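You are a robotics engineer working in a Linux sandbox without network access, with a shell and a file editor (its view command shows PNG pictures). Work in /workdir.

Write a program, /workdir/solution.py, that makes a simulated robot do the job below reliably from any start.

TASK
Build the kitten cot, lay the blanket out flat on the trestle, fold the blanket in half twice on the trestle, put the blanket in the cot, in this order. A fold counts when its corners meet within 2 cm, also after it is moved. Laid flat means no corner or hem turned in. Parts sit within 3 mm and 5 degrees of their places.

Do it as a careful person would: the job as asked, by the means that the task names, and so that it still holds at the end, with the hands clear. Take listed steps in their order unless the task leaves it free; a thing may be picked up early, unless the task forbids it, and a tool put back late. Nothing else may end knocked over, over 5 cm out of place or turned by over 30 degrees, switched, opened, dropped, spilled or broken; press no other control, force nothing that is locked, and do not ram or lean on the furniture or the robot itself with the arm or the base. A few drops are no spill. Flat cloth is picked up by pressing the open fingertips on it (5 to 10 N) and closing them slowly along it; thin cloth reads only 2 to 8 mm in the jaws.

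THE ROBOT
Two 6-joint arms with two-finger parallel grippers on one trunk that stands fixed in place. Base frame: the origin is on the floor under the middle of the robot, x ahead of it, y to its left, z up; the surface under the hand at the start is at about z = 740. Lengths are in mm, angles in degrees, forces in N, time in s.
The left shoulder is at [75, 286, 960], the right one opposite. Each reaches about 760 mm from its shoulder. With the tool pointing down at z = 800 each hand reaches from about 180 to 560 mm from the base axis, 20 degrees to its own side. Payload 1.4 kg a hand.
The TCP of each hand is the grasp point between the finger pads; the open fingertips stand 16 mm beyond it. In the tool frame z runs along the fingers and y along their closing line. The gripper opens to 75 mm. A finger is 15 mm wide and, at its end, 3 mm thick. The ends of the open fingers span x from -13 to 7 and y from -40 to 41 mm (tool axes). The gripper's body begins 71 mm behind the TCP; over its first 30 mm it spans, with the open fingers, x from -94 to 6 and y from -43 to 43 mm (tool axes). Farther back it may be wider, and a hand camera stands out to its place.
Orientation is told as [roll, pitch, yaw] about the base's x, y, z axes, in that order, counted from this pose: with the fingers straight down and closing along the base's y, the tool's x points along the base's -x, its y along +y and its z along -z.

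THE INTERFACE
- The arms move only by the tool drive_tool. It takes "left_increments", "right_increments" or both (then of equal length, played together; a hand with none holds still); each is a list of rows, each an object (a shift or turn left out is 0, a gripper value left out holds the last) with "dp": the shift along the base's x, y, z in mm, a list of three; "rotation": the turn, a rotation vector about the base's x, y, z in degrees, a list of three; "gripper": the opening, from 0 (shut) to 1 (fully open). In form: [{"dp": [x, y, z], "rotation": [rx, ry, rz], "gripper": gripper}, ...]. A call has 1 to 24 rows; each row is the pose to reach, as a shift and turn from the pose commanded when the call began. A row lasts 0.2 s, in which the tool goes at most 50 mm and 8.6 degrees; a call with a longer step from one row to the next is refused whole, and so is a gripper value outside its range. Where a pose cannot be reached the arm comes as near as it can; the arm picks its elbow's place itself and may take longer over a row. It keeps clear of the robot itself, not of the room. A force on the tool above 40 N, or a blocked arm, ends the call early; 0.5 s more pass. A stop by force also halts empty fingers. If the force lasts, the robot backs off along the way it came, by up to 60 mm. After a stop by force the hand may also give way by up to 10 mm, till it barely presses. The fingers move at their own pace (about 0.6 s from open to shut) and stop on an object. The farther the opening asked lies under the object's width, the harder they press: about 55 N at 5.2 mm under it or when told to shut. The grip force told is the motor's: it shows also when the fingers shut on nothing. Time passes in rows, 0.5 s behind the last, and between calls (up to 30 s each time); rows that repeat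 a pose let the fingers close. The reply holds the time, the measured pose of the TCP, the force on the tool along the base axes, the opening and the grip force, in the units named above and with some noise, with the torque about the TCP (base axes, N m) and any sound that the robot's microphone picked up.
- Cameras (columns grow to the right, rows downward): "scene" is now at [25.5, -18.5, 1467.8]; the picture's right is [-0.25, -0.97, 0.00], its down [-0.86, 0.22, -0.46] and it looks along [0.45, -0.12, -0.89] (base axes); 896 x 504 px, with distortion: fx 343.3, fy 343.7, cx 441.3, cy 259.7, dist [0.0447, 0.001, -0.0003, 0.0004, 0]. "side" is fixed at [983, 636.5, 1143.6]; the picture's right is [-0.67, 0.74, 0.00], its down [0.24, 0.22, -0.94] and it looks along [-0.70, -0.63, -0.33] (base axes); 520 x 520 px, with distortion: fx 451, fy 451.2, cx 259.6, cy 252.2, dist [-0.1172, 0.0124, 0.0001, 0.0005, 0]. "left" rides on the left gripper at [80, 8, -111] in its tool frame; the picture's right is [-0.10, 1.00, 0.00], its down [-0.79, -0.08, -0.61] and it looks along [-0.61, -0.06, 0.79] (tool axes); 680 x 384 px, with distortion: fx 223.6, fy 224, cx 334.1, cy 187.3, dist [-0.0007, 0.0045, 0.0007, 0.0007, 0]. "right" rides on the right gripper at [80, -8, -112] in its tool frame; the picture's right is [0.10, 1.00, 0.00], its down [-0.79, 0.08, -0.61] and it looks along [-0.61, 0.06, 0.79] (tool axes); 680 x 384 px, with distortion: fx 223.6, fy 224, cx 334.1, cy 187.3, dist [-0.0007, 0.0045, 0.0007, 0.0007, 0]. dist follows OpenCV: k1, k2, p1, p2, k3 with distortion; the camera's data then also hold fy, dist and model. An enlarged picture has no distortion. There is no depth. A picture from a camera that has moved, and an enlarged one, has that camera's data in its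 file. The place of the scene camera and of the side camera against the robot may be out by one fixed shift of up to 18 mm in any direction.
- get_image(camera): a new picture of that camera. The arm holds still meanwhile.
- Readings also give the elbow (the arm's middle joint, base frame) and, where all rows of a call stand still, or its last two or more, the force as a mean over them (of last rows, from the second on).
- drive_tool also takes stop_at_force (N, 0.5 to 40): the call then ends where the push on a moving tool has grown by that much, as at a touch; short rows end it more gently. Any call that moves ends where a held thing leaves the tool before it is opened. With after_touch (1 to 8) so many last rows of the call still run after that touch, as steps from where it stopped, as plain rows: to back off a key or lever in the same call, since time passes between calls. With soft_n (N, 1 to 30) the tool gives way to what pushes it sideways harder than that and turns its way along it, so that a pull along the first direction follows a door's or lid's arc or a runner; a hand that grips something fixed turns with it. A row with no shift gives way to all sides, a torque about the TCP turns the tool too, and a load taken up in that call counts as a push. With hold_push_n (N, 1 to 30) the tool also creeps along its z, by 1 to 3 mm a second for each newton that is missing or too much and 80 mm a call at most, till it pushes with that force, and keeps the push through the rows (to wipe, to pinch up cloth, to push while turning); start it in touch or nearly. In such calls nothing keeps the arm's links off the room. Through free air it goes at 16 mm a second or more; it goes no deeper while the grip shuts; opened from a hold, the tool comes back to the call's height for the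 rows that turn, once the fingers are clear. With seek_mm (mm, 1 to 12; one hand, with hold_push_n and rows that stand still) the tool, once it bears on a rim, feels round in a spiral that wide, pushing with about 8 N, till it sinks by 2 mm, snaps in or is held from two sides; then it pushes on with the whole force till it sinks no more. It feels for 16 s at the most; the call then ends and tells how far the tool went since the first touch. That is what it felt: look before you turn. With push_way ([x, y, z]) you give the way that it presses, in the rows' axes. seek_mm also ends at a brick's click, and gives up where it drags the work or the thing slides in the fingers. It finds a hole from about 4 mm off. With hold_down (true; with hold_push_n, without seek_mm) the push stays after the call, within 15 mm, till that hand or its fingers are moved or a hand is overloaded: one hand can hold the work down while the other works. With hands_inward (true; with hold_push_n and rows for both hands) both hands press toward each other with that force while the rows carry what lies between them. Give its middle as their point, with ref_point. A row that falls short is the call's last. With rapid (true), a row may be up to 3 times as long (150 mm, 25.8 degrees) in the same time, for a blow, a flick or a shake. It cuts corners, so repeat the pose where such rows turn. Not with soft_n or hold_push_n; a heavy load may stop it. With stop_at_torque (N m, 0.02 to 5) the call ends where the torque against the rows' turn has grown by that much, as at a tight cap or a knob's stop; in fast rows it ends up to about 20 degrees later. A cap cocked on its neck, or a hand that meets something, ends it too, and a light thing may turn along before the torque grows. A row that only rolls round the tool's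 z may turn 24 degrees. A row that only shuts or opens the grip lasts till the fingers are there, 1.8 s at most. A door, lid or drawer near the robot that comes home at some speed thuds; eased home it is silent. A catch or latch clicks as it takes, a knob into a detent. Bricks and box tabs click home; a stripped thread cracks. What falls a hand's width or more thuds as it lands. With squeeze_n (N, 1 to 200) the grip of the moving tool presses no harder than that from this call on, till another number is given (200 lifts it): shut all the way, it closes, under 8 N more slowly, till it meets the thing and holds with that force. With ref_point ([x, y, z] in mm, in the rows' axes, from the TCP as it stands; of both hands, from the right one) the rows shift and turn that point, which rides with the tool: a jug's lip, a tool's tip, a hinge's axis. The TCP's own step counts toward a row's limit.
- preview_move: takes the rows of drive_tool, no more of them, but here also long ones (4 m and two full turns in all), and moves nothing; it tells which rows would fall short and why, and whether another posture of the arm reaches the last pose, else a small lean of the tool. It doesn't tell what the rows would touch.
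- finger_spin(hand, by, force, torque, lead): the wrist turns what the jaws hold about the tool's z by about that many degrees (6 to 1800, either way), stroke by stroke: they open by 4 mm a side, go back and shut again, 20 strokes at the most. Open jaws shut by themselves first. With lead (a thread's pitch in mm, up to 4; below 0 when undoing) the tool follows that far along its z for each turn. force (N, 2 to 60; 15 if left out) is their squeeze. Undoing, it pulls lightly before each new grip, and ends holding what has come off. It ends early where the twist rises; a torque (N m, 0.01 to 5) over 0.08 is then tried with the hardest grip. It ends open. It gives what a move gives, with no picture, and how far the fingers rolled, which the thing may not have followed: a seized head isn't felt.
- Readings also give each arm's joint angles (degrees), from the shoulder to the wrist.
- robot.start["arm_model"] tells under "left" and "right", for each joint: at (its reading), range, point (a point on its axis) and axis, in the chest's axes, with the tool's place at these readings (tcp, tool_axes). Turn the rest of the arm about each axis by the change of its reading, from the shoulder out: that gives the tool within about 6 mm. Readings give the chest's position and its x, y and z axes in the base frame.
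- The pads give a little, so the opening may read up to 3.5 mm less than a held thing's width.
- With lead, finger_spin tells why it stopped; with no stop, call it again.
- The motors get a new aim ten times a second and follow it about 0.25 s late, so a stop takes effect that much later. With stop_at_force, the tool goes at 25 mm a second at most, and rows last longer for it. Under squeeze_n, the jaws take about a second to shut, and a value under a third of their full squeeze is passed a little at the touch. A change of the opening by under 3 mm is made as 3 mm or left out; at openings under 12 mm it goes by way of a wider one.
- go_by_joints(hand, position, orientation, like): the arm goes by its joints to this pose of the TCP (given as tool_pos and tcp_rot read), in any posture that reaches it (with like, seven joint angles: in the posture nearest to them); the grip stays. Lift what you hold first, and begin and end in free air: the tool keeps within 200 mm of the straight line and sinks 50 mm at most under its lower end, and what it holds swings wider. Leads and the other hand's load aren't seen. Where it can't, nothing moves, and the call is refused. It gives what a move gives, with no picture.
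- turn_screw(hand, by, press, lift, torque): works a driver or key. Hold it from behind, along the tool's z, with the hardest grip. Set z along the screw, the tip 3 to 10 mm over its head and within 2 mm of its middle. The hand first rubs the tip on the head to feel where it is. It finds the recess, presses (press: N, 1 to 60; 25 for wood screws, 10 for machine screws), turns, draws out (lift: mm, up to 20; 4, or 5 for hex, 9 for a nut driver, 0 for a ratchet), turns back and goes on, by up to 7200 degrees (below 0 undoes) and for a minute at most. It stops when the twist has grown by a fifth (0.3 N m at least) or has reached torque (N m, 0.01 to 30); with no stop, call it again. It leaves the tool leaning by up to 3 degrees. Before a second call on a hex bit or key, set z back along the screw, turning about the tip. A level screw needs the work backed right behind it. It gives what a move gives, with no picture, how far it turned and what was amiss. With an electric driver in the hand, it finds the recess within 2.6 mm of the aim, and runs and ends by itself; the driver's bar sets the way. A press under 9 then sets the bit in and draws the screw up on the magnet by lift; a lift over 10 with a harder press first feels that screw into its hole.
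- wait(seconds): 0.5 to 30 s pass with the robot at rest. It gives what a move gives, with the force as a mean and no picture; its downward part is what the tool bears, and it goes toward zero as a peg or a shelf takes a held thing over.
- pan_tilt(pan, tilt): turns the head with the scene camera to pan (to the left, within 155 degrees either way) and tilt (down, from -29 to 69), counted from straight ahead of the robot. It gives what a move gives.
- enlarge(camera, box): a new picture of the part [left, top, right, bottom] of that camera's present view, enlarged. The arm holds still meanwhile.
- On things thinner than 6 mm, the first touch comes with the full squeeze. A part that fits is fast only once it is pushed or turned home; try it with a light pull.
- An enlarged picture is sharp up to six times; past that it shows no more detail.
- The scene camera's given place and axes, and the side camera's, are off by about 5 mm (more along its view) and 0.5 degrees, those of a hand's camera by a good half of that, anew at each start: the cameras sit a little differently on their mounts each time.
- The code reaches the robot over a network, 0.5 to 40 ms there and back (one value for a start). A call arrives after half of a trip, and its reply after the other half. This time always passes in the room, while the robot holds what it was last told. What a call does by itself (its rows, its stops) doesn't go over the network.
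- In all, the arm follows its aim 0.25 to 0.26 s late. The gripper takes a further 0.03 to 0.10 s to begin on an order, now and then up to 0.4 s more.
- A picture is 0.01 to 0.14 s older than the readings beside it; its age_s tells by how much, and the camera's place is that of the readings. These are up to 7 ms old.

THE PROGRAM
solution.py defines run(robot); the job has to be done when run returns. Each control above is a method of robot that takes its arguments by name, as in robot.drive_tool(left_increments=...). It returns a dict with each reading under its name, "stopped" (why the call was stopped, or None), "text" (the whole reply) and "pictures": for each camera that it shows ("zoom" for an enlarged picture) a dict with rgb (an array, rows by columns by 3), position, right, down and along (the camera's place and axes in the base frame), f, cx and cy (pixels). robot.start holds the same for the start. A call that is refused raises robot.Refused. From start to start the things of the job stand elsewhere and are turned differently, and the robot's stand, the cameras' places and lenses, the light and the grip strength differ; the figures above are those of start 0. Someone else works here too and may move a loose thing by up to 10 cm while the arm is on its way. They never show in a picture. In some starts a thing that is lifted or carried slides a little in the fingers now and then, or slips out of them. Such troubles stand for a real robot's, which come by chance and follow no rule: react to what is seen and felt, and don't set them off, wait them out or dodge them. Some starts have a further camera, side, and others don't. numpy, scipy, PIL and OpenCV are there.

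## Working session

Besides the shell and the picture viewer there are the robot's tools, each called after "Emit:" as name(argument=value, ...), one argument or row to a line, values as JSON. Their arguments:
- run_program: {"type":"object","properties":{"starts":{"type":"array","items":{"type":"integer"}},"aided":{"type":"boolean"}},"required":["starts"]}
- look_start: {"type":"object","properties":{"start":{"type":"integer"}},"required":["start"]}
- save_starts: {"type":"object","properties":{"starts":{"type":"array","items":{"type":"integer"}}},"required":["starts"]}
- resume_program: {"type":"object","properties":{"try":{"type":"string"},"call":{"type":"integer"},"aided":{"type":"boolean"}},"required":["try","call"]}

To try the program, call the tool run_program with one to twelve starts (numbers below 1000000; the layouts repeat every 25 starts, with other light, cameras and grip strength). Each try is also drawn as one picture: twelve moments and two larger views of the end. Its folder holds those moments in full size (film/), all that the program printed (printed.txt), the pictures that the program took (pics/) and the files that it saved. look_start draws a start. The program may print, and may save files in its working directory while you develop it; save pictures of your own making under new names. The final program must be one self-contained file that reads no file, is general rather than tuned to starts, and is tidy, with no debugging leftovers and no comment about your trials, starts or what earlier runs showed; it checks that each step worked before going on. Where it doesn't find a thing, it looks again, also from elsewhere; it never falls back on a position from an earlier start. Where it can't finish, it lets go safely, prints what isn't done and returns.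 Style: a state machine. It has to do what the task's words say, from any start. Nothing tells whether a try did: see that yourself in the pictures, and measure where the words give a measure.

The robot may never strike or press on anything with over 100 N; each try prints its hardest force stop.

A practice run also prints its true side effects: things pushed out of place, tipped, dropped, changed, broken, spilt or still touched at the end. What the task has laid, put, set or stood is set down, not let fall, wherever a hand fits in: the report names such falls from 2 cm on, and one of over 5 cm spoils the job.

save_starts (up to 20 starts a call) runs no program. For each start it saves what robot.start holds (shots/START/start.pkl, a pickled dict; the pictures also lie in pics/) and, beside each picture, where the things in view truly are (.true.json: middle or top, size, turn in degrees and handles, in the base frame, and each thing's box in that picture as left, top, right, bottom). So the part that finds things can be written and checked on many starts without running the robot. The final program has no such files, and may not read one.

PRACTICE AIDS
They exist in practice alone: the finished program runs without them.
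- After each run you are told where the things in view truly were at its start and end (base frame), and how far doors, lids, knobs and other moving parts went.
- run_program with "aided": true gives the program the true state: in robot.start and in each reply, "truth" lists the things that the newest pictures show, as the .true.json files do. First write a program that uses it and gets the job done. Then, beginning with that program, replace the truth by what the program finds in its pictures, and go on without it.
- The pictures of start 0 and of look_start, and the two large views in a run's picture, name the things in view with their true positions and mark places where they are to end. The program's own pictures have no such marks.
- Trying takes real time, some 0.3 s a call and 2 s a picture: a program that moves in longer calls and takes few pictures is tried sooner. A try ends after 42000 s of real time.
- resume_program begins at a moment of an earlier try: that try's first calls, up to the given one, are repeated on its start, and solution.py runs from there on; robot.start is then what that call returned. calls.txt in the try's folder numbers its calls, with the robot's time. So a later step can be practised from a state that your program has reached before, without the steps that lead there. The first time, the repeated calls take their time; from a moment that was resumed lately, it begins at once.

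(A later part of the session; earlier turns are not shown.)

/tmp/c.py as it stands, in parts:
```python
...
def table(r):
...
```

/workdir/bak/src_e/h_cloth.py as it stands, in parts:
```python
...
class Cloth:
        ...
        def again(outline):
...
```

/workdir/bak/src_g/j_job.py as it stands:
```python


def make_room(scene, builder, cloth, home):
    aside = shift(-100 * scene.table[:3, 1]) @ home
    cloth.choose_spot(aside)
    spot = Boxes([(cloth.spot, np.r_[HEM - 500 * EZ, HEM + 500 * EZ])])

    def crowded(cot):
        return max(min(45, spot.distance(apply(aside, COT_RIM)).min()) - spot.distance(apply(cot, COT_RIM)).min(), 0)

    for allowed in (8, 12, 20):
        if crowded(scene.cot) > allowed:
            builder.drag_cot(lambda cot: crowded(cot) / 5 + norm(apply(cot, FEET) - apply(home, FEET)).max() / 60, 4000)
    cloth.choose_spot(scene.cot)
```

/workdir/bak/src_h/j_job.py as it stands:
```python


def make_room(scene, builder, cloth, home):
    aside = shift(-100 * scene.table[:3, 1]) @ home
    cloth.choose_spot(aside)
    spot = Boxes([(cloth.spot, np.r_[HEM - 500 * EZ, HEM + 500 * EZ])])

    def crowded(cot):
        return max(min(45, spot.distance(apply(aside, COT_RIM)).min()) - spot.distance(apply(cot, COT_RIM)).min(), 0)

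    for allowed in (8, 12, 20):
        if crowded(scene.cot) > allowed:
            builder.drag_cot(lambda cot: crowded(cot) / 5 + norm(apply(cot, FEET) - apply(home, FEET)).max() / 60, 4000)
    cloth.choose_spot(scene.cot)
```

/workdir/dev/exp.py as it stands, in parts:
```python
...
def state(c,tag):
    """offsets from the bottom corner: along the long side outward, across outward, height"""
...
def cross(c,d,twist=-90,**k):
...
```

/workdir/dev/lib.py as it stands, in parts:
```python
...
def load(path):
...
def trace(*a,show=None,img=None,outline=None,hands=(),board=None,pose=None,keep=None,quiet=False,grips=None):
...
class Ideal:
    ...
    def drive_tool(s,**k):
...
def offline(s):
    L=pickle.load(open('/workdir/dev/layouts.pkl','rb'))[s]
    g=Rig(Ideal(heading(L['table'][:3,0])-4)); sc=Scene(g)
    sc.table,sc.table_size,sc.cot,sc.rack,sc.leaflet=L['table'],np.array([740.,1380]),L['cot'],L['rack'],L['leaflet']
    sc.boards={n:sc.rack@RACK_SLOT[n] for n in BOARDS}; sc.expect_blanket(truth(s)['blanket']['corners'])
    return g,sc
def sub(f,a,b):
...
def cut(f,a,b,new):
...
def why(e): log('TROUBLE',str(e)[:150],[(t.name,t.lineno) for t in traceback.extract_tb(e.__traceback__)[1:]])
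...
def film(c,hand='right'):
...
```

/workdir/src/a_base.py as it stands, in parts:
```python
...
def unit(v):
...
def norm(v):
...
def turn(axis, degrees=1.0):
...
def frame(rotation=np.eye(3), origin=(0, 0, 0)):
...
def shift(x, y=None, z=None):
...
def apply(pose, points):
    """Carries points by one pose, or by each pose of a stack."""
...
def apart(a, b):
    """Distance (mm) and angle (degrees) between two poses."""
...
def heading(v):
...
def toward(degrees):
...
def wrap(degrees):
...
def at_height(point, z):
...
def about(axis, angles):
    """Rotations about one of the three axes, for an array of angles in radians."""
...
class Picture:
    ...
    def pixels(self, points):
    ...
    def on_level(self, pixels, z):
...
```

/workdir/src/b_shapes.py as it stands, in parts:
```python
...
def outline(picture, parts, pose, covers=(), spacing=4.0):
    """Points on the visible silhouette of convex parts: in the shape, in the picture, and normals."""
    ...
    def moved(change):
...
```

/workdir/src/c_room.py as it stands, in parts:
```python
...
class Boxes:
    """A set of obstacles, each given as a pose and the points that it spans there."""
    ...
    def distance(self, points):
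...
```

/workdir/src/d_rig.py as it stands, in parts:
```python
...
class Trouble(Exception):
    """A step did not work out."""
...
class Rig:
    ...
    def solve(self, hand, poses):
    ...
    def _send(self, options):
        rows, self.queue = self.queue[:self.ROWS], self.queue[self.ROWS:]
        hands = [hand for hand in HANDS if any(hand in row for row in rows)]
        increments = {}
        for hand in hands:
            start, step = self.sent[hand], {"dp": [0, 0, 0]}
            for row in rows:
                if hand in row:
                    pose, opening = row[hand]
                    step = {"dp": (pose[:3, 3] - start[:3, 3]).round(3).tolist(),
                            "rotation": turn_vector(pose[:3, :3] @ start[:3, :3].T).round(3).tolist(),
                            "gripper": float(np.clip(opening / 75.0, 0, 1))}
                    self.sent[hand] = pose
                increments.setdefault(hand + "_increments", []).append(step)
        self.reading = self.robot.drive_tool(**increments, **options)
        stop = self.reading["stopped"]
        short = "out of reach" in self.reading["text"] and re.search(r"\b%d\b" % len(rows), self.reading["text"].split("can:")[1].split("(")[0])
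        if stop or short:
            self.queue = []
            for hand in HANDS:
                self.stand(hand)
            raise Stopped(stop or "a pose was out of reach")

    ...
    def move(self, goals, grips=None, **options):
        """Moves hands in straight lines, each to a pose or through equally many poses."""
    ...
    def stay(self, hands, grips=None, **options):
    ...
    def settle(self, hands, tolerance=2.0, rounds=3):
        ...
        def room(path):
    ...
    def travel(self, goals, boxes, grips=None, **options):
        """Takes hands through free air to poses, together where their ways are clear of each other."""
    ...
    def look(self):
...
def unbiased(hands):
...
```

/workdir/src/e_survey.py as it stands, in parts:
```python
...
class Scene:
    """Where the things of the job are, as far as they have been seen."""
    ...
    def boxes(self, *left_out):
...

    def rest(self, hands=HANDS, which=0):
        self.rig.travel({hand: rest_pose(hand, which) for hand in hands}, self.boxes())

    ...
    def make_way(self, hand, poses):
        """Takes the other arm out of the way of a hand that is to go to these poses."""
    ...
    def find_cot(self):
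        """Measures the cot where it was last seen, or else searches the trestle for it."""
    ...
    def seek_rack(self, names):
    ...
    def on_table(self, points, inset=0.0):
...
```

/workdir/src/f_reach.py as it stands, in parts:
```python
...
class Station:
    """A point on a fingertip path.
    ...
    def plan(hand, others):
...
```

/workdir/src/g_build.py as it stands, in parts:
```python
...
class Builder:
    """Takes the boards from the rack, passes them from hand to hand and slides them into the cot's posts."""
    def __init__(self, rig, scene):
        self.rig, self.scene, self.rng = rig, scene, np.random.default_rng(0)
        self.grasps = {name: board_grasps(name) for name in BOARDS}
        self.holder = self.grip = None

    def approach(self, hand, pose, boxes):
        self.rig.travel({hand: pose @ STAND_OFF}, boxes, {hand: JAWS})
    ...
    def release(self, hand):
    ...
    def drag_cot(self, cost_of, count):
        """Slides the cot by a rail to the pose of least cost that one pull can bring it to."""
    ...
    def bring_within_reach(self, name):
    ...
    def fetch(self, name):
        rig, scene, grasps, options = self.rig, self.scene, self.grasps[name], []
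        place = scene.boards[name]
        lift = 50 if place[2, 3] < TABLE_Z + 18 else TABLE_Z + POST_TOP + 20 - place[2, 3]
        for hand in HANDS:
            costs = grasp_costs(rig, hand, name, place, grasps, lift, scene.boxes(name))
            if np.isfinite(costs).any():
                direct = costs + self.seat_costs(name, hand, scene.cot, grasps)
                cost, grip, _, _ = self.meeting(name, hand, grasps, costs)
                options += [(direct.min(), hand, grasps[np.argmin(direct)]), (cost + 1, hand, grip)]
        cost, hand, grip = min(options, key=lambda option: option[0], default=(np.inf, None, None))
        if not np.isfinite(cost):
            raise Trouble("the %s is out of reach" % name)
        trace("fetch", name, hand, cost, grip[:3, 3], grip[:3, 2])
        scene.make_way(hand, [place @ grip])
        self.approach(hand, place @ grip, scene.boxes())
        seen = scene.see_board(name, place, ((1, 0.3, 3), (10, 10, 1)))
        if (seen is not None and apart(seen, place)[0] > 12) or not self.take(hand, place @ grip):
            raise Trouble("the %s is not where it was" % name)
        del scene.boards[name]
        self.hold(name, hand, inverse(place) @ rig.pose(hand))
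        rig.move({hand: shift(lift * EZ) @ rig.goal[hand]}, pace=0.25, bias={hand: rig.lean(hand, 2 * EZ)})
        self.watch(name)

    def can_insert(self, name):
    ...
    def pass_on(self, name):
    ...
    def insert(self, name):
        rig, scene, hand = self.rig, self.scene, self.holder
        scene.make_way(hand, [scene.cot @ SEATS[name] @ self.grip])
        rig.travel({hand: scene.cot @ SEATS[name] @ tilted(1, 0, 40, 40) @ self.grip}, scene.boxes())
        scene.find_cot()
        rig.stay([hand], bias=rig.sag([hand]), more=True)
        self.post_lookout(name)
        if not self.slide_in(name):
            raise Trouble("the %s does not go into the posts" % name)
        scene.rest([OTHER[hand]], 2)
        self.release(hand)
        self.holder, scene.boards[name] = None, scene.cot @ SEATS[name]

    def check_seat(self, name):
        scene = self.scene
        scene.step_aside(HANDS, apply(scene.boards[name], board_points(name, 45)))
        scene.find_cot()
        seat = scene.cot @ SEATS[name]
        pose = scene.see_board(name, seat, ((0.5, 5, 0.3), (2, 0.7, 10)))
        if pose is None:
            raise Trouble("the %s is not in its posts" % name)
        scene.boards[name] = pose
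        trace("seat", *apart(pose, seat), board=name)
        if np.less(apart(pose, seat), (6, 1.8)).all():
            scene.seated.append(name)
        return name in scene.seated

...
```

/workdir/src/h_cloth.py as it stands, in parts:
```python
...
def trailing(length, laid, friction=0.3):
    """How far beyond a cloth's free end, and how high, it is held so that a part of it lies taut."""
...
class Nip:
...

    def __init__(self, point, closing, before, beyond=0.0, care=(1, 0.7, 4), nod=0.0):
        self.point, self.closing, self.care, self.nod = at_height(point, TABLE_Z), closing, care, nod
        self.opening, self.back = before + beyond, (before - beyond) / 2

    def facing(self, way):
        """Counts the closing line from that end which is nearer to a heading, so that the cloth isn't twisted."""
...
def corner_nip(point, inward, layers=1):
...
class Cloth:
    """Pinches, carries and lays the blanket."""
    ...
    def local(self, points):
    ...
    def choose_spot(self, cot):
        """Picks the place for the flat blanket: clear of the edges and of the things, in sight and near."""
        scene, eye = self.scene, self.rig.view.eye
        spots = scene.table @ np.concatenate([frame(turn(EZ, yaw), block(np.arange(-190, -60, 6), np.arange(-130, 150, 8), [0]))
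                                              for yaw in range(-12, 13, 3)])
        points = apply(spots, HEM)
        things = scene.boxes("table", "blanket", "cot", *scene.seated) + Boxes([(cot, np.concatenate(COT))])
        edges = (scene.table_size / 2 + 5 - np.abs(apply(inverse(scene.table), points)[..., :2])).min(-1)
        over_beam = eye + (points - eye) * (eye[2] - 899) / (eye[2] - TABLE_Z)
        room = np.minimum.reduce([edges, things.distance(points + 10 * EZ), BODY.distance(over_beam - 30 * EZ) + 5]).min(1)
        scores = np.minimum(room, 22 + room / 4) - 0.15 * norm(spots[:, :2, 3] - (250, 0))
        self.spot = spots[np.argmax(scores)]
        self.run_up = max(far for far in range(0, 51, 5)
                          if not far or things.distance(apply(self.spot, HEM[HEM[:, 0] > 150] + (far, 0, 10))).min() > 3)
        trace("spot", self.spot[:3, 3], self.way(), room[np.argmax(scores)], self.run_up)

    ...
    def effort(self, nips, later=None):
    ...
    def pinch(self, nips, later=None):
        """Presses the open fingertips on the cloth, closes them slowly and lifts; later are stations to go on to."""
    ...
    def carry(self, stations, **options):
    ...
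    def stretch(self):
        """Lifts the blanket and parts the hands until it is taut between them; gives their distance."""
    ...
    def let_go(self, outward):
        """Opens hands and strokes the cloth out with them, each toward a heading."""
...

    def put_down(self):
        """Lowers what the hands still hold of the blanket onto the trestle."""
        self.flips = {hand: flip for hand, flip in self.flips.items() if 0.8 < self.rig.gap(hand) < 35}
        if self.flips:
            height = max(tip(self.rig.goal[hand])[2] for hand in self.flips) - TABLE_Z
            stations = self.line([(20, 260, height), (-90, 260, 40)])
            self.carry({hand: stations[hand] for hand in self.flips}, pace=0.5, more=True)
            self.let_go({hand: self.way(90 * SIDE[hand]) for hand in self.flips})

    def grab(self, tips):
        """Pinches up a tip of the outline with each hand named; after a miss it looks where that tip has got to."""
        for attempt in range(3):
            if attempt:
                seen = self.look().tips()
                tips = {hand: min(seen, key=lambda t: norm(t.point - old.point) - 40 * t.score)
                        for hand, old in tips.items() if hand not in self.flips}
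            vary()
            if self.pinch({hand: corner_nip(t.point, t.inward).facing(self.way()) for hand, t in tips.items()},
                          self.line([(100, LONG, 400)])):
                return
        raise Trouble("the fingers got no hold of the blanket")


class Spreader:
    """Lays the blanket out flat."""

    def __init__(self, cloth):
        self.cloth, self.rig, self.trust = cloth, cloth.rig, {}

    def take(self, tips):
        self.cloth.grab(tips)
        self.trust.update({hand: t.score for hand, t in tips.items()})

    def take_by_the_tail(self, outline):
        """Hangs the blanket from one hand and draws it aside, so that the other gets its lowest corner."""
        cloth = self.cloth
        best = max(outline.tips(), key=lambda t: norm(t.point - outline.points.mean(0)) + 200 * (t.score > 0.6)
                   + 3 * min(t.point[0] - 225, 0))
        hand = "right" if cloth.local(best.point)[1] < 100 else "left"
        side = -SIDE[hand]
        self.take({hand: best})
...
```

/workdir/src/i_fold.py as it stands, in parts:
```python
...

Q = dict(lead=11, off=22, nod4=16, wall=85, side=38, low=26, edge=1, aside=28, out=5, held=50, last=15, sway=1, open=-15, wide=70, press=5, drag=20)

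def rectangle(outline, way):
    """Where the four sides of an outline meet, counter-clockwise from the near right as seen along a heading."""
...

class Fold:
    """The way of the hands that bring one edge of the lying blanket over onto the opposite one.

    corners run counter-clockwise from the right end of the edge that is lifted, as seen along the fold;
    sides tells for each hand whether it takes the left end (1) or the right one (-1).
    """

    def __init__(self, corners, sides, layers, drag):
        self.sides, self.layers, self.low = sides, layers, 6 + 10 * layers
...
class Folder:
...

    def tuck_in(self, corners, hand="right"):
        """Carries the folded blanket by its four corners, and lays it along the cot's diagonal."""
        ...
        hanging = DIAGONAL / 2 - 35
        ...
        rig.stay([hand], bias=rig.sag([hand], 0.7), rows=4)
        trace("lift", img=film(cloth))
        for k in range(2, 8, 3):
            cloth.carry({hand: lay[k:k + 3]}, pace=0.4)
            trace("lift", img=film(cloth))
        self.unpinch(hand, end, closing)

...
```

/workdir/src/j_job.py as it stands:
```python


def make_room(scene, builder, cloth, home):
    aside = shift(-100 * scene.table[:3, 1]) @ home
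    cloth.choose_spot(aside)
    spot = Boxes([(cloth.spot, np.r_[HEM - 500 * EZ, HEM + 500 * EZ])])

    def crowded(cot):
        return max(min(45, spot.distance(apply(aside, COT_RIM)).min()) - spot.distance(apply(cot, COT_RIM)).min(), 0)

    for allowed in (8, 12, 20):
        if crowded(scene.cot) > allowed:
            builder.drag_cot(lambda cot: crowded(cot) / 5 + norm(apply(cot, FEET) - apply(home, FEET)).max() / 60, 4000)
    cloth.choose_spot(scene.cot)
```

```bash
cd /workdir; sed -n 1,60p src/b_shapes.py; sed -n 1,30p src/a_base.py; grep -h "TROUBLE\|EXC" runs/017*/log.txt | cut -c1-260
```

```text
# ---------------------------------------------------------------- rigid shapes and their outlines

def block(xs, ys, zs):
    return np.array(list(itertools.product(xs, ys, zs)), float)


def plate(outline, thickness=9.0):
    return np.array([(x, y, z) for x, z in outline for y in (-thickness / 2, thickness / 2)], float)


def mirrored(outline):
    return list(outline) + [(-x, z) for x, z in outline]


COT_FLOOR, POST_TOP, SLOT_Y, BOARD_HALF = 28.0, 85.0, 172.0, 134.0
COT = [block((-136, 136), (-188, 188), (20, COT_FLOOR))] + [
    part * (sx, sy, 1) for sx in (-1, 1) for sy in (-1, 1) for part in (
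        block((136, 147), (0, 157), (12, 59)), block((135.5, 149), (156.5, 188), (0, POST_TOP)),
        block((125.5, 136), (156.5, 166), (COT_FLOOR, POST_TOP)),
        block((125.5, 136), (178, 188), (COT_FLOOR, POST_TOP)))]
COT_BOXES = [block((-136, 136), (-188, 188), (0, COT_FLOOR))] + [
    part * (sx, 1, 1) for sx in (-1, 1) for part in (
        block((136, 147), (-157, 157), (0, 59)), block((125.5, 149), (156.5, 188), (0, POST_TOP)),
        block((125.5, 149), (-188, -156.5), (0, POST_TOP)))]
COT_RIM = np.r_[block((-149, 149), np.linspace(-188, 188, 9), [20]), block(np.linspace(-149, 149, 7), (-188, 188), [20])]
BOARDS = {
    "headboard": [plate(mirrored([(133, 0), (134, 5), (134, 61), (84.5, 111), (41, 114), (0, 115.5)]))]
    + [plate([(84.5 * s, 111), (75 * s, 149), (41 * s, 114), (60 * s, 100)]) for s in (-1, 1)],
    "footboard": [plate(mirrored([(133, 0), (134, 5), (134, 61), (67, 67.5), (0, 70)]))],
}
PAW = np.array([0.0, 0.0, 72.0])
SEATS = {"headboard": shift(0, SLOT_Y, COT_FLOOR), "footboard": shift(0, -SLOT_Y, COT_FLOOR)}
RACK = block((-80, 80), (-47, 47), (0, 26))
RACK_SLOT = {"headboard": shift(0, 25, 6), "footboard": shift(0, -25, 6)}
LEAFLET = [np.array([(x, y, z) for x in (-210, 210) for y, z in ((0, 0), (3, 0), (133, 265), (136, 265))], float)]


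def gripper_shape(hand, gap):
    """The finger ends and the hand camera, and the parts of the hand that may hide them."""
    inner, side = gap / 2 + 0.3, SIDE[hand]
    levels = ((15.4, -5.6, 2.1), (-12.6, -29.4, 7.5), (-28.6, -43.1, 14.5))
    parts = [np.array([(x, s * y, z) for z, back, thickness in pair for x in (back, 5.9)
                       for y in (inner, inner + thickness)])
             for s in (-1, 1) for pair in zip(levels, levels[1:])]
    along, right = unit([-0.61, -0.061 * side, 0.79]), unit([-0.1 * side, 0.995, 0])
    parts.append(block(*[(-10.1, 10.1)] * 3) @ [right, np.cross(along, right), along] + (86.5, 8.2 * side, -121.6))
    rest = [block((-96, 6), (s * inner, s * (inner + 18)), (-55, -27)) for s in (-1, 1)]
    rest += [block((-98, 8), (-inner - 24, inner + 24), (-78, -50)), block((-92, -10), (-33, 33), (-230, -70)),
             block((-20, 72), (5 * side - 7, 5 * side + 7), (-128, -112))]
    return parts, rest


def tints(rgb, blur=0.8):
    """Log ratios of red and of blue to green, which shade hardly changes."""
    logs = np.log(cv2.GaussianBlur(rgb.astype(np.float32), (0, 0), blur) + 6.0)
    return logs[..., 0] - logs[..., 1], logs[..., 2] - logs[..., 1]


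"""Builds the kitten cot, spreads the blanket, folds it twice and lays it in the cot."""
import contextlib
import itertools
import re

import cv2
import numpy as np
from scipy import ndimage, optimize
from scipy.spatial.transform import Rotation

HANDS = ("left", "right")
SIDE = {"left": 1.0, "right": -1.0}
OTHER = {"left": "right", "right": "left"}
EX, EY, EZ = np.eye(3)
TABLE_Z = 740.0


# ---------------------------------------------------------------- geometry

def unit(v):
    v = np.asarray(v, float)
    return v / np.maximum(np.linalg.norm(v, axis=-1, keepdims=True), 1e-12)


def norm(v):
    return np.linalg.norm(v, axis=-1)


def turn(axis, degrees=1.0):
    return Rotation.from_rotvec(np.radians(degrees) * np.asarray(axis, float)).as_matrix()
TROUBLE a move was stopped: stopped in row 10 (left hand): the held thing left the tool; the commanded pose is now the measured one [('spread', 214), ('open_out', 168), ('grab', 132), ('pinch', 81), ('move', 141), ('play', 111), ('_send', 137)]
TROUBLE a move was stopped: it fell short [('spread', 214), ('open_out', 166), ('grab', 132), ('pinch', 73), ('move', 141), ('play', 111), ('_send', 137)]
TROUBLE a move was stopped: it fell short [('spread', 214), ('open_out', 166), ('grab', 132), ('pinch', 73), ('move', 141), ('play', 111), ('_send', 137)]
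TROUBLE a move was stopped: stopped in row 10 (left hand): the held thing left the tool; the commanded pose is now the measured one [('spread', 214), ('open_out', 168), ('grab', 132), ('pinch', 81), ('move', 141), ('play', 111), ('_send', 137)]
TROUBLE the fingers got no hold of the blanket [('spread', 214), ('open_out', 166), ('grab', 135)]
TROUBLE a move was stopped: stopped in row 10 (left hand): the held thing left the tool; the commanded pose is now the measured one [('spread', 214), ('open_out', 166), ('grab', 132), ('pinch', 81), ('move', 141), ('play', 111), ('_send', 137)]
EXC Trouble('a move was stopped: it fell short') [('run', 6), ('build', 386), ('pass_on', 263), ('approach', 98), ('travel', 205), ('play', 111), ('_send', 137)]
EXC Trouble('a move was stopped: stopped in row 3 (right hand): the force on the tool passed its limit at 42 N (the readings are from after the stop); the commanded pose is now the measured one') [('run', 6), ('build', 387), ('insert', 360), ('slide_in', 340),
TROUBLE a move was stopped: it fell short [('spread', 215), ('lay_out', 187), ('let_go', 118), ('move', 141), ('play', 111), ('_send', 137)]
TROUBLE a move was stopped: stopped in row 2 (right hand): the force on the tool passed its limit at 75 N (the readings are from after the stop); the commande [('spread', 212), ('grab', 132), ('pinch', 81), ('move', 141), ('play', 111), ('_send', 137)]
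TROUBLE a move was stopped: stopped in row 10 (right hand): the held thing left the tool; the commanded pose is now the measured one [('spread', 214), ('open_out', 173), ('grab', 132), ('pinch', 81), ('move', 141), ('play', 111), ('_send', 137)]
TROUBLE the fingers got no hold of the blanket [('spread', 214), ('open_out', 173), ('grab', 135)]
TROUBLE a move was stopped: stopped in row 9 (right hand): the held thing left the tool; the commanded pose is now the measured one [('spread', 212), ('grab', 132), ('pinch', 81), ('move', 141), ('play', 111), ('_send', 137)]
```

```bash
cd /workdir; cat > /tmp/ed.py <<'E'
import sys; sys.path.insert(0,'/workdir/dev')
from lib import *
sub('d','''        self.reading = self.robot.drive_tool(**increments, **options)
        stop = self.reading["stopped"]
''','''        try:
            self.reading = self.robot.drive_tool(**increments, **options)
            stop = self.reading["stopped"]
        except self.robot.Refused as refusal:
            stop = "a move was refused: %s" % refusal
''')
sub('e','''    def rest(self, hands=HANDS''','''    def room(self, points, cot=None):
        """How far points on the trestle are from the things that stand on it."""
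        things = ((self.cot if cot is None else cot, COT_RIM), (self.rack, RACK), (self.leaflet, LEAFLET[0]))
        return Boxes((pose, np.r_[part - 500 * EZ, part + 500 * EZ]) for pose, part in things if pose is not None).distance(points)

    def rest(self, hands=HANDS''')
sub('h','''        things = scene.boxes("table", "blanket", "cot", *scene.seated) + Boxes([(cot, np.concatenate(COT))])
''','')
sub('h','things.distance(points + 10 * EZ)','scene.room(points, cot)')
sub('h','things.distance(apply(self.spot, HEM[HEM[:, 0] > 150] + (far, 0, 10))).min() > 3','scene.room(apply(self.spot, HEM[HEM[:, 0] > 150] + far * EX), cot).min() > 3')
sub('h','''care=(1, 0.7, 4), nod=0.0):
        self.point, self.closing, self.care, self.nod = at_height(point, TABLE_Z), closing, care, nod''','''care=(1, 0.7, 4), nod=0.0, level=TABLE_Z):
        self.point, self.closing, self.care, self.nod = at_height(point, level), closing, care, nod''')
cut('h','    def put_down(self):',None,'''    def put_down(self):
        """Lowers what the hands still hold of the blanket onto the trestle, and takes them off it."""
        rig = self.rig
        self.flips = {hand: flip for hand, flip in self.flips.items() if 0.8 < rig.gap(hand) < 20}
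        with contextlib.suppress(Trouble):
            if self.flips:
                height = max(tip(rig.goal[hand])[2] for hand in self.flips) - TABLE_Z
                stations = self.line([(20, 260, max(height, 150)), (-90, 260, 40)])
                self.carry({hand: stations[hand] for hand in self.flips}, pace=0.5, more=True)
                self.let_go({hand: self.way(90 * SIDE[hand]) for hand in self.flips})
        self.flips = {}
        for hand in HANDS:
            with contextlib.suppress(Trouble):
                rig.stay([hand], {hand: 40}, rows=3, more=True)
                rig.move({hand: shift(max(TABLE_Z + 90 - tip(rig.goal[hand])[2], 0) * EZ) @ rig.goal[hand]}, bias=unbiased([hand]))

    def nips(self, tips):
        return {hand: corner_nip(t.point, t.inward).facing(self.way()) for hand, t in tips.items()}

    def within_reach(self, choices):
        """The first of some choices of tips, by hand, that can be pinched; None if none can."""
        return next((tips for tips in choices if self.scene.room([t.point for t in tips.values()]).min() > 0
                     and self.effort(self.nips(tips)) < 25), None)

    def grab(self, tips):
        """Pinches up a tip of the outline with each hand named; after a miss it looks where that tip has got to."""
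        for attempt in range(3):
            if attempt:
                seen = self.look().tips()
                tips = {hand: min(seen, key=lambda t: norm(t.point - old.point) - 40 * t.score)
                        for hand, old in tips.items() if hand not in self.flips}
            if self.pinch(self.nips(tips), None if self.flips else self.line([(100, LONG, 400)])):
                return
        raise Trouble("the fingers got no hold of the blanket")


class Spreader:
    """Lays the blanket out flat."""

    def __init__(self, cloth):
        self.cloth, self.rig, self.scene = cloth, cloth.rig, cloth.scene
        self.trust, self.rng = {}, np.random.default_rng(0)

    def take(self, tips):
        if not tips:
            raise Trouble("no corner of the blanket is within reach")
        self.cloth.grab(tips)
        self.trust.update({hand: t.score for hand, t in tips.items()})

    def hang(self, hand, left):
        """Lifts the blanket by one hand until it hangs free, so far to the left of its place's middle."""
        cloth = self.cloth
        start = at_height((tip(self.rig.goal[hand]) + cloth.at(-50, left)) / 2, TABLE_Z + 300)
        cloth.carry({hand: [Station(point, cloth.way(), care=(0.1, 0.15, 0.15))
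                            for point in (start, cloth.at(-80, left, 520), cloth.at(-80, left, 670))]}, pace=0.6)

    def trail(self, hand):
        """Hangs the blanket from one hand and draws it aside, so that its lowest corner lies in the open."""
        cloth, side = self.cloth, SIDE[hand]
        self.hang(hand, -150 * side)
        cloth.carry({hand: [Station(cloth.at(away, left * side, up), cloth.way(), care=(0.1, 0.15, 0.15))
                            for away, left, up in ((-70, -140, 630), (0, 115, 380), (30, 290, 370))]}, pace=0.4)

    def take_anywhere(self, outline):
        """Pinches the blanket wherever it can be had, also in the cot; gives the hand that holds it."""
        cloth, scene, rim = self.cloth, self.scene, outline.points[:, :2].astype(np.float32)
        points = [point for point in self.rng.uniform(outline.points.min(0), outline.points.max(0), (300, 3))
                  if cv2.pointPolygonTest(rim, point[:2], True) > 22]
        points = np.array(points)[np.argsort(-np.minimum(scene.room(points), 45), kind="stable")]
        in_cot = outline.picture.on_level(outline.picture.pixels(points), TABLE_Z + COT_FLOOR + 3)
        points = np.r_[points[scene.room(points) > 30][:12], in_cot[scene.room(in_cot) < -55][:12]]
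        for point in points:
            hand = min(HANDS, key=lambda hand: norm(point - ARM_BASE[hand]))
            nips = {hand: Nip(point, cloth.way(), 28, 28, care=(0.1, 0.7, 4), level=point[2] - 2)}
            if cloth.effort(nips) < 10 and cloth.pinch(nips):
                self.trust[hand] = 0
                return hand
        raise Trouble("the fingers got no hold of the blanket")

    def take_by_the_tail(self, outline, anywhere):
        """Takes the blanket up with one hand, and its lowest corner with the other."""
        cloth = self.cloth
        tips = sorted(outline.tips(), key=lambda t: -norm(t.point - outline.points.mean(0)) - 200 * (t.score > 0.6)
                      - 3 * min(t.point[0] - 225, 0))
        first = not anywhere and cloth.within_reach({hand: t} for t in tips for hand in HANDS[::1 if cloth.local(t.point)[1] > 100 else -1])
        if first:
            self.take(first)
        hand = min(first) if first else self.take_anywhere(outline)
        self.trail(hand)
        tips = sorted(cloth.look().tips(), key=lambda t: -t.point @ toward(cloth.way(-100 * SIDE[hand])) - 80 * t.score)
        self.take(cloth.within_reach({OTHER[hand]: t} for t in tips[:3]))

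    def long_edge(self, tips):
        """The two tips, by hand, that look most like the ends of a long edge and can be had; None if no two do."""
        pairs = [(a, b) for a, b in itertools.permutations(tips, 2) if min(a.score, b.score) > 0.25
                 and LONG - 70 < norm(a.point - b.point) < LONG + 25 and (a.point - b.point) @ self.cloth.spot[:3, 1] > 300]
        pairs.sort(key=lambda pair: -sum(t.score + self.cloth.local(t.point)[0] / 600 for t in pair))
        return self.cloth.within_reach(dict(zip(HANDS, pair)) for pair in pairs)

    def lay_out(self):
        """Lays the blanket down from both hands; trades a hold for a free corner until they have a long edge."""
        cloth, rig = self.cloth, self.rig
        outward = {hand: cloth.way(135 * SIDE[hand]) for hand in HANDS}
        for _ in range(5):
            span = cloth.stretch()
            hanging = min(LONG * SHORT / (span + 30), LONG) - 5
            beyond = cloth.run_up if LONG - 75 < span < LONG else min(440 - cloth.spot[0, 3], cloth.run_up)
            cloth.lay(cloth.spot @ shift(SHORT / 2 + beyond, 0, 0),
                      {hand: SIDE[hand] * min(span + P["tension"], LONG + 20) / 2 for hand in HANDS},
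                      hanging, min(SHORT + beyond - 15, hanging + 60))
            holds = {hand: tip(rig.pose(hand)) for hand in HANDS}
            tips = [t for t in cloth.look().tips() if (t.point - holds["left"]) @ cloth.spot[:3, 0] > 150]
            if self.long_edge(tips):
                break
            trades = sorted(itertools.product(HANDS, tips), key=lambda choice: (
                min(abs(norm(choice[1].point - holds[choice[0]]) + 30 - LONG) / 100, 1)
                - 1.5 * min(self.trust[choice[0]] / 0.5, 1) - 3 * min(choice[1].score / 0.5, 1)))
            trade = cloth.within_reach({OTHER[kept]: corner} for kept, corner in trades[:4])
            if not trade:
                break
            hand, = trade
            trace("trade", hand, self.trust, trade[hand].point, trade[hand].score)
            cloth.let_go({hand: outward[hand]})
            self.trust[OTHER[hand]] *= 0.5
            self.take(trade)
        else:
            raise Trouble("no long edge of the blanket was found")
        cloth.let_go(outward)

    def spread(self, outline, afresh):
        """One round of laying the blanket out; afresh, it makes no use of how the blanket lies."""
        edge = not afresh and self.long_edge(outline.tips())
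        if edge:
            self.take(edge)
        else:
            self.take_by_the_tail(outline, afresh)
        self.lay_out()
''')
cut('i','class Fold:','    def tuck_in','''def misfit(outline, way, size):
    """By how many mm an outline's sides miss a size, and by how many it strays from straight sides and sharp corners."""
    if abs(outline.area / np.prod(size) - 1) > 0.2:
        return np.inf, np.inf
    corners = rectangle(outline, way)
    sides = np.roll(corners, -1, 0) - corners
    dents = np.abs(np.cross(unit(sides), outline.points[:, None] - corners)[..., 2]).min(1)
    gaps = norm((outline.points[:, None] - corners)[..., :2]).min(0)
    trace("misfit", norm(sides), dents.max(), gaps)
    return np.abs(norm(sides) - np.tile(size, 2)).max(), max(dents.max(), gaps.max())


class Fold:
    """The way of the hands that bring one edge of the lying blanket over onto the opposite one.

    corners run counter-clockwise from the right end of the edge that is lifted, as seen along the fold;
    sides tells for each hand whether it takes the left end (1) or the right one (-1).
    """

    def __init__(self, corners, sides, layers, drag):
        self.sides, self.layers = sides, layers
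        start, end = corners[[0, 3]].mean(0), corners[[1, 2]].mean(0)
        self.way, self.length = heading(end - start), norm(end - start)
        self.ends = {hand: corners[(3 + side) // 2] - drag * toward(self.way) for hand, side in sides.items()}
        self.nips = {hand: corner_nip(corners[(3 + 3 * side) // 2], self.way - 45 * side, layers).facing(self.way)
                     for hand, side in sides.items()}
        lying, free, half = self.length / 2 + 25, self.length - Q["grip"], norm(corners[3] - corners[0]) / 2 - 17
        line = self.length - drag - lying
        high = np.interp(lying, *trailing(free, np.linspace(0, free - 1, 50)))
        course = [(12 + line / 4, 0.4 * high), (0.6 * line, 0.75 * high), (line, high), (line + 10, free - lying + 35)]
        self.lift = {hand: [self.station(start, (run, side * half, up), side, 0, give=30) for run, up in course]
                     for hand, side in sides.items()}
        for row in self.lift.values():
            row[-1].shown = np.array(list(self.ends.values()))

    def station(self, origin, offset, side, share, **options):
        """The fingers turn from the hanging cloth to the lying one as the share of it that lies grows."""
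        return Station(origin + turn(EZ, self.way) @ offset, self.way + Q["splay"] * side * share, -Q["nod"] * share,
                       np.array([0.4, 0.15, 0.25]) + 0.5 * (share == 1), sway=-25 * side * (1 - share), **options)

    def descent(self):
        free = self.length / 2 - Q["grip"]
        course = [(*trailing(free, share * free, 0.25), share) for share in (0, 0.15, 0.4, 0.65)] + [(free, 11, 1)]
        return {hand: [self.station(self.ends[hand], (run - self.length / 2, -side * Q["inset"], up + 6 * self.layers), side, share,
                                    opening=20, margin=4, give=0) for run, up, share in course] for hand, side in self.sides.items()}

    def course(self):
        return {hand: self.lift[hand][2:] + row[2::2] for hand, row in self.descent().items()}


class Folder:
    """Folds the flat blanket twice and lays it in the cot."""

    def __init__(self, cloth):
        self.cloth, self.rig, self.scene = cloth, cloth.rig, cloth.scene

    def fold(self, folds, lead):
        """Makes the easiest of some folds; lead tells how far the corners are to land from those that are seen."""
        cloth, rig = self.cloth, self.rig
        fold = min(folds, key=lambda fold: cloth.effort(fold.nips, fold.course())) if folds[1:] else folds[0]
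        trace("fold", fold.sides, fold.ends)
        cloth.take(fold.nips, fold.course())
        cloth.carry(fold.lift, pace=0.4)
        tips = [t for t in cloth.look().tips() if t.score > 0.02]
        moves = {}
        for hand, side in fold.sides.items():
            seen = [at_height(t.point - fold.ends[hand], 0) for t in tips if abs(wrap(t.inward - fold.way + 135 * side)) < 25]
            if seen and min(map(norm, seen)) < 70:
                moves[hand] = min(seen, key=norm)
        trace("moves", moves)
        if not moves:
            raise Trouble("the corners that are to be met are not in sight")
        for hand in HANDS:
            fold.ends[hand] += moves[hand if hand in moves else OTHER[hand]] + turn(EZ, fold.way) @ lead
        paths = cloth.plan(fold.descent(), cloth.flips)[0]
        for part in (slice(0, 1), slice(1, 3), slice(3, 5)):
            rig.move({hand: path[part] for hand, path in paths.items()}, pace=0.35, bias=rig.sag(HANDS, 0.6))
            trace("stage", stage=(cloth, fold))
        rig.settle(HANDS, 4, 1)
        trace("stage", stage=(cloth, fold))
        cloth.let_go({hand: fold.way + 45 * side for hand, side in fold.sides.items()})

    def fold_once(self, corners):
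        """Folds the near half onto the far one, which it first draws as near as it may lie."""
        crease, back = (corners[[0, 3]] + corners[[1, 2]]) / 2, unit(corners[0] - corners[1])
        drag = max(drag for drag in range(0, 221, 5) if not drag or (self.scene.on_table(crease + drag * back, 35).all()
                                                                     and (crease + drag * back)[:, 0].min() > 255))
        self.fold([Fold(corners, {"left": 1, "right": -1}, 1, drag)], (0, -Q["lead"], 0))

    def fold_twice(self, corners):
        drag = np.clip(-90 - corners[1, 1], 30, LONG / 2 - 15)
        self.fold([Fold(np.roll(corners, 1, 0), {"left": side, "right": -side}, 2, drag) for side in (1, -1)], (0, 0, 0))

''')
sub('i','Q = dict(lead=11, off=22,','Q = dict(lead=13, grip=21, inset=18, splay=45, nod=30,')
cut('i','''        trace("lift", img=film(cloth))
        for k''','        self.unpinch','''        trace("lift", img=film(cloth))
        cloth.carry({hand: lay[2:]}, pace=0.4)
''')
open('src/j_job.py','w').write('''

# ---------------------------------------------------------------- the job

class State(enum.Enum):
    """The steps of the job in their order, each with the number of times that it may be begun."""

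    SURVEY = "find the things", 3
    FETCH_BOARD = "take the boards from the rack", 10
    PASS_BOARD = "pass the boards from hand to hand", 16
    INSERT_BOARD = "slide the boards into the cot's posts", 10
    CHECK_BOARD = "check that the boards are seated", 10
    MAKE_ROOM = "make room for the blanket", 4
    SPREAD = "lay the blanket out flat", 14
    FOLD_ONCE = "fold the blanket in half", 6
    FOLD_TWICE = "fold the blanket in half again", 6
    TUCK_IN = "put the blanket in the cot", 4
    WITHDRAW = "take the hands clear", 3
    DONE = "", 0

    def __init__(self, task, attempts):
        self.task, self.attempts = task, attempts


class Job:
    """The state machine: each state has a method that does its step, checks it and names the next state."""

    def __init__(self, robot):
        self.rig = Rig(robot)
        self.scene = Scene(self.rig)
        self.builder, self.cloth = Builder(self.rig, self.scene), Cloth(self.rig, self.scene)
        self.spreader, self.folder = Spreader(self.cloth), Folder(self.cloth)
        self.begun, self.setbacks, self.home, self.outline = dict.fromkeys(State, 0), 0, None, None

    def run(self, state=State.SURVEY):
        while self.begun[state] < state.attempts:
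            self.begun[state] += 1
            trace("STATE", state.name, job=(self, state))
            try:
                state, self.setbacks = getattr(self, state.name.lower())(), 0
            except Exception as trouble:
                print("Could not %s: %s." % (state.task, trouble))
                trace("", why(trouble), quiet=True)
                state, self.setbacks = self.recover(state), self.setbacks + 1
        if state is not State.DONE:
            self.give_up(state)

    def recover(self, state):
        """Gets the hands into a safe state after a setback, and names the state to go on from."""
        if state in (State.FETCH_BOARD, State.PASS_BOARD, State.INSERT_BOARD, State.MAKE_ROOM):
            self.builder.back_off()
            if state is not State.MAKE_ROOM:
                return State.PASS_BOARD if self.builder.holder else State.CHECK_BOARD if self.builder.placed else State.FETCH_BOARD
        elif state in (State.SPREAD, State.FOLD_ONCE, State.FOLD_TWICE, State.TUCK_IN):
            self.cloth.put_down()
            self.outline = None
        return state

    def give_up(self, state):
        with contextlib.suppress(Exception):
            if self.builder.holder:
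                self.builder.put_back(self.board())
        with contextlib.suppress(Exception):
            self.scene.rest(which=2)
        steps = list(State)
        print("Not done: %s." % "; ".join(step.task for step in steps[steps.index(state):-1]))

    def board(self):
        return next(name for name in BOARDS if name not in self.scene.seated)

    def survey(self):
        self.scene.survey()
        self.home = self.scene.cot
        return State.FETCH_BOARD

    def fetch_board(self):
        scene, name = self.scene, self.board()
        if self.setbacks:
            scene.rest(which=2)
            scene.find_cot()
            self.rig.look()
            scene.seek_rack([other for other in BOARDS if other not in scene.seated])
        self.builder.bring_within_reach(name)
        self.builder.fetch(name)
        return State.PASS_BOARD

    def pass_board(self):
        if self.builder.can_insert(self.board()):
            return State.INSERT_BOARD
        self.builder.pass_on(self.board())
        return State.PASS_BOARD

    def insert_board(self):
        self.builder.insert(self.board())
        return State.CHECK_BOARD

    def check_board(self):
        self.builder.check_seat(self.board())
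        return State.FETCH_BOARD if len(self.scene.seated) < len(BOARDS) else State.MAKE_ROOM

    def make_room(self):
        """Slides the cot aside as far as the flat blanket needs it."""
        scene, cloth = self.scene, self.cloth
        aside = shift(-100 * scene.table[:3, 1]) @ self.home
        scene.find_cot()
        cloth.choose_spot(aside)
        spot = Boxes([(cloth.spot, np.r_[HEM - 500 * EZ, HEM + 500 * EZ])])

        def crowded(cot):
            return max(min(45, spot.distance(apply(aside, COT_RIM)).min()) - spot.distance(apply(cot, COT_RIM)).min(), 0)

        for allowed in (8, 12, 20):
            if crowded(scene.cot) > allowed and self.setbacks < 2:
                self.builder.drag_cot(lambda cot: crowded(cot) / 5 + norm(apply(cot, FEET) - apply(self.home, FEET)).max() / 60, 4000)
        cloth.choose_spot(scene.cot)
        return State.SPREAD

    def lies(self, size, slack, raggedness):
        """Whether the blanket lies as a rectangle of a size."""
        self.outline = self.outline or self.cloth.look()
        return np.less(misfit(self.outline, self.cloth.way(), size), (slack, raggedness)).all()

    def corners(self):
        """The corners of the blanket, which is about to be moved."""
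        outline, self.outline = self.outline, None
        return rectangle(outline, self.cloth.way())

    def spread(self):
        if self.lies((392, 515), 14, 10 + self.begun[State.SPREAD] / 4):
            return State.FOLD_ONCE
        outline, self.outline = self.outline, None
        self.spreader.spread(outline, self.setbacks > 1)
        return State.SPREAD

    def fold_once(self):
        if not self.lies((392, 515), 14, 15):
            return State.SPREAD
        self.folder.fold_once(self.corners())
        return State.FOLD_TWICE

    def fold_twice(self):
        if not self.lies((200, 525), 30, 30):
            return State.SPREAD
        self.folder.fold_twice(self.corners())
        return State.TUCK_IN

    def tuck_in(self):
        if not self.lies((205, 265), 40, 35):
            return State.SPREAD
        self.folder.tuck_in(self.corners())
        return State.WITHDRAW

    def withdraw(self):
        self.scene.rest(which=2)
        return State.DONE


def run(robot):
    Job(robot).run()
''')
sub('a','import itertools','import enum\nimport itertools')
sub('g','        self.holder = self.grip = None\n','        self.holder = self.grip = None\n        self.placed = False\n')
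sub('g','''        del scene.boards[name]
''','''        del scene.boards[name]
        self.placed = False
''')
sub('g','''        scene.rest([OTHER[hand]], 2)
        self.release(hand)
        self.holder, scene.boards[name] = None, scene.cot @ SEATS[name]
''','''        self.holder, self.placed, scene.boards[name] = None, True, scene.cot @ SEATS[name]
        scene.rest([OTHER[hand]], 2)
        self.release(hand)
''')
cut('g','        if np.less(apart(pose, seat), (6, 1.8))',None,'''        if np.less(apart(pose, seat), (12, 3.5)).all():
            scene.seated.append(name)
            scene.boards[name], self.placed = seat, False

    def back_off(self):
        """Frees the hands that hold no board, and lifts a held board clear of the posts."""
        rig = self.rig
        if self.holder and rig.gap(self.holder) < 4:
            self.holder = None
        for hand in sorted(HANDS, key=lambda hand: hand == self.holder):
            with contextlib.suppress(Trouble):
                if hand == self.holder:
                    low = apply(rig.pose(hand), rig.load[hand][:, :3])[:, 2].min()
                    rig.move({hand: shift(max(TABLE_Z + POST_TOP + 30 - low, 0) * EZ) @ rig.pose(hand)}, {hand: 0}, pace=0.3)
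                elif rig.gap(hand) < JAWS + 5:
                    self.release(hand)

    def put_back(self, name):
        """Stands the held board in the rack again."""
        rig, hand = self.rig, self.holder
        poses = self.scene.rack @ RACK_SLOT[name] @ frame(about(2, np.array([0, np.pi]))) @ self.grip
        pose = poses[np.argmax(rig.solve(hand, poses)[1])]
        with contextlib.suppress(Trouble):
            self.scene.make_way(hand, [pose])
            rig.travel({hand: shift(50 * EZ) @ pose}, self.scene.boxes())
            rig.settle([hand])
            rig.move({hand: pose}, pace=0.2)
        self.release(hand)
''')
E
python3 /tmp/ed.py && python3 -c "
import sys; sys.path.insert(0,'dev'); import lib"
```

```text
(no output)
```

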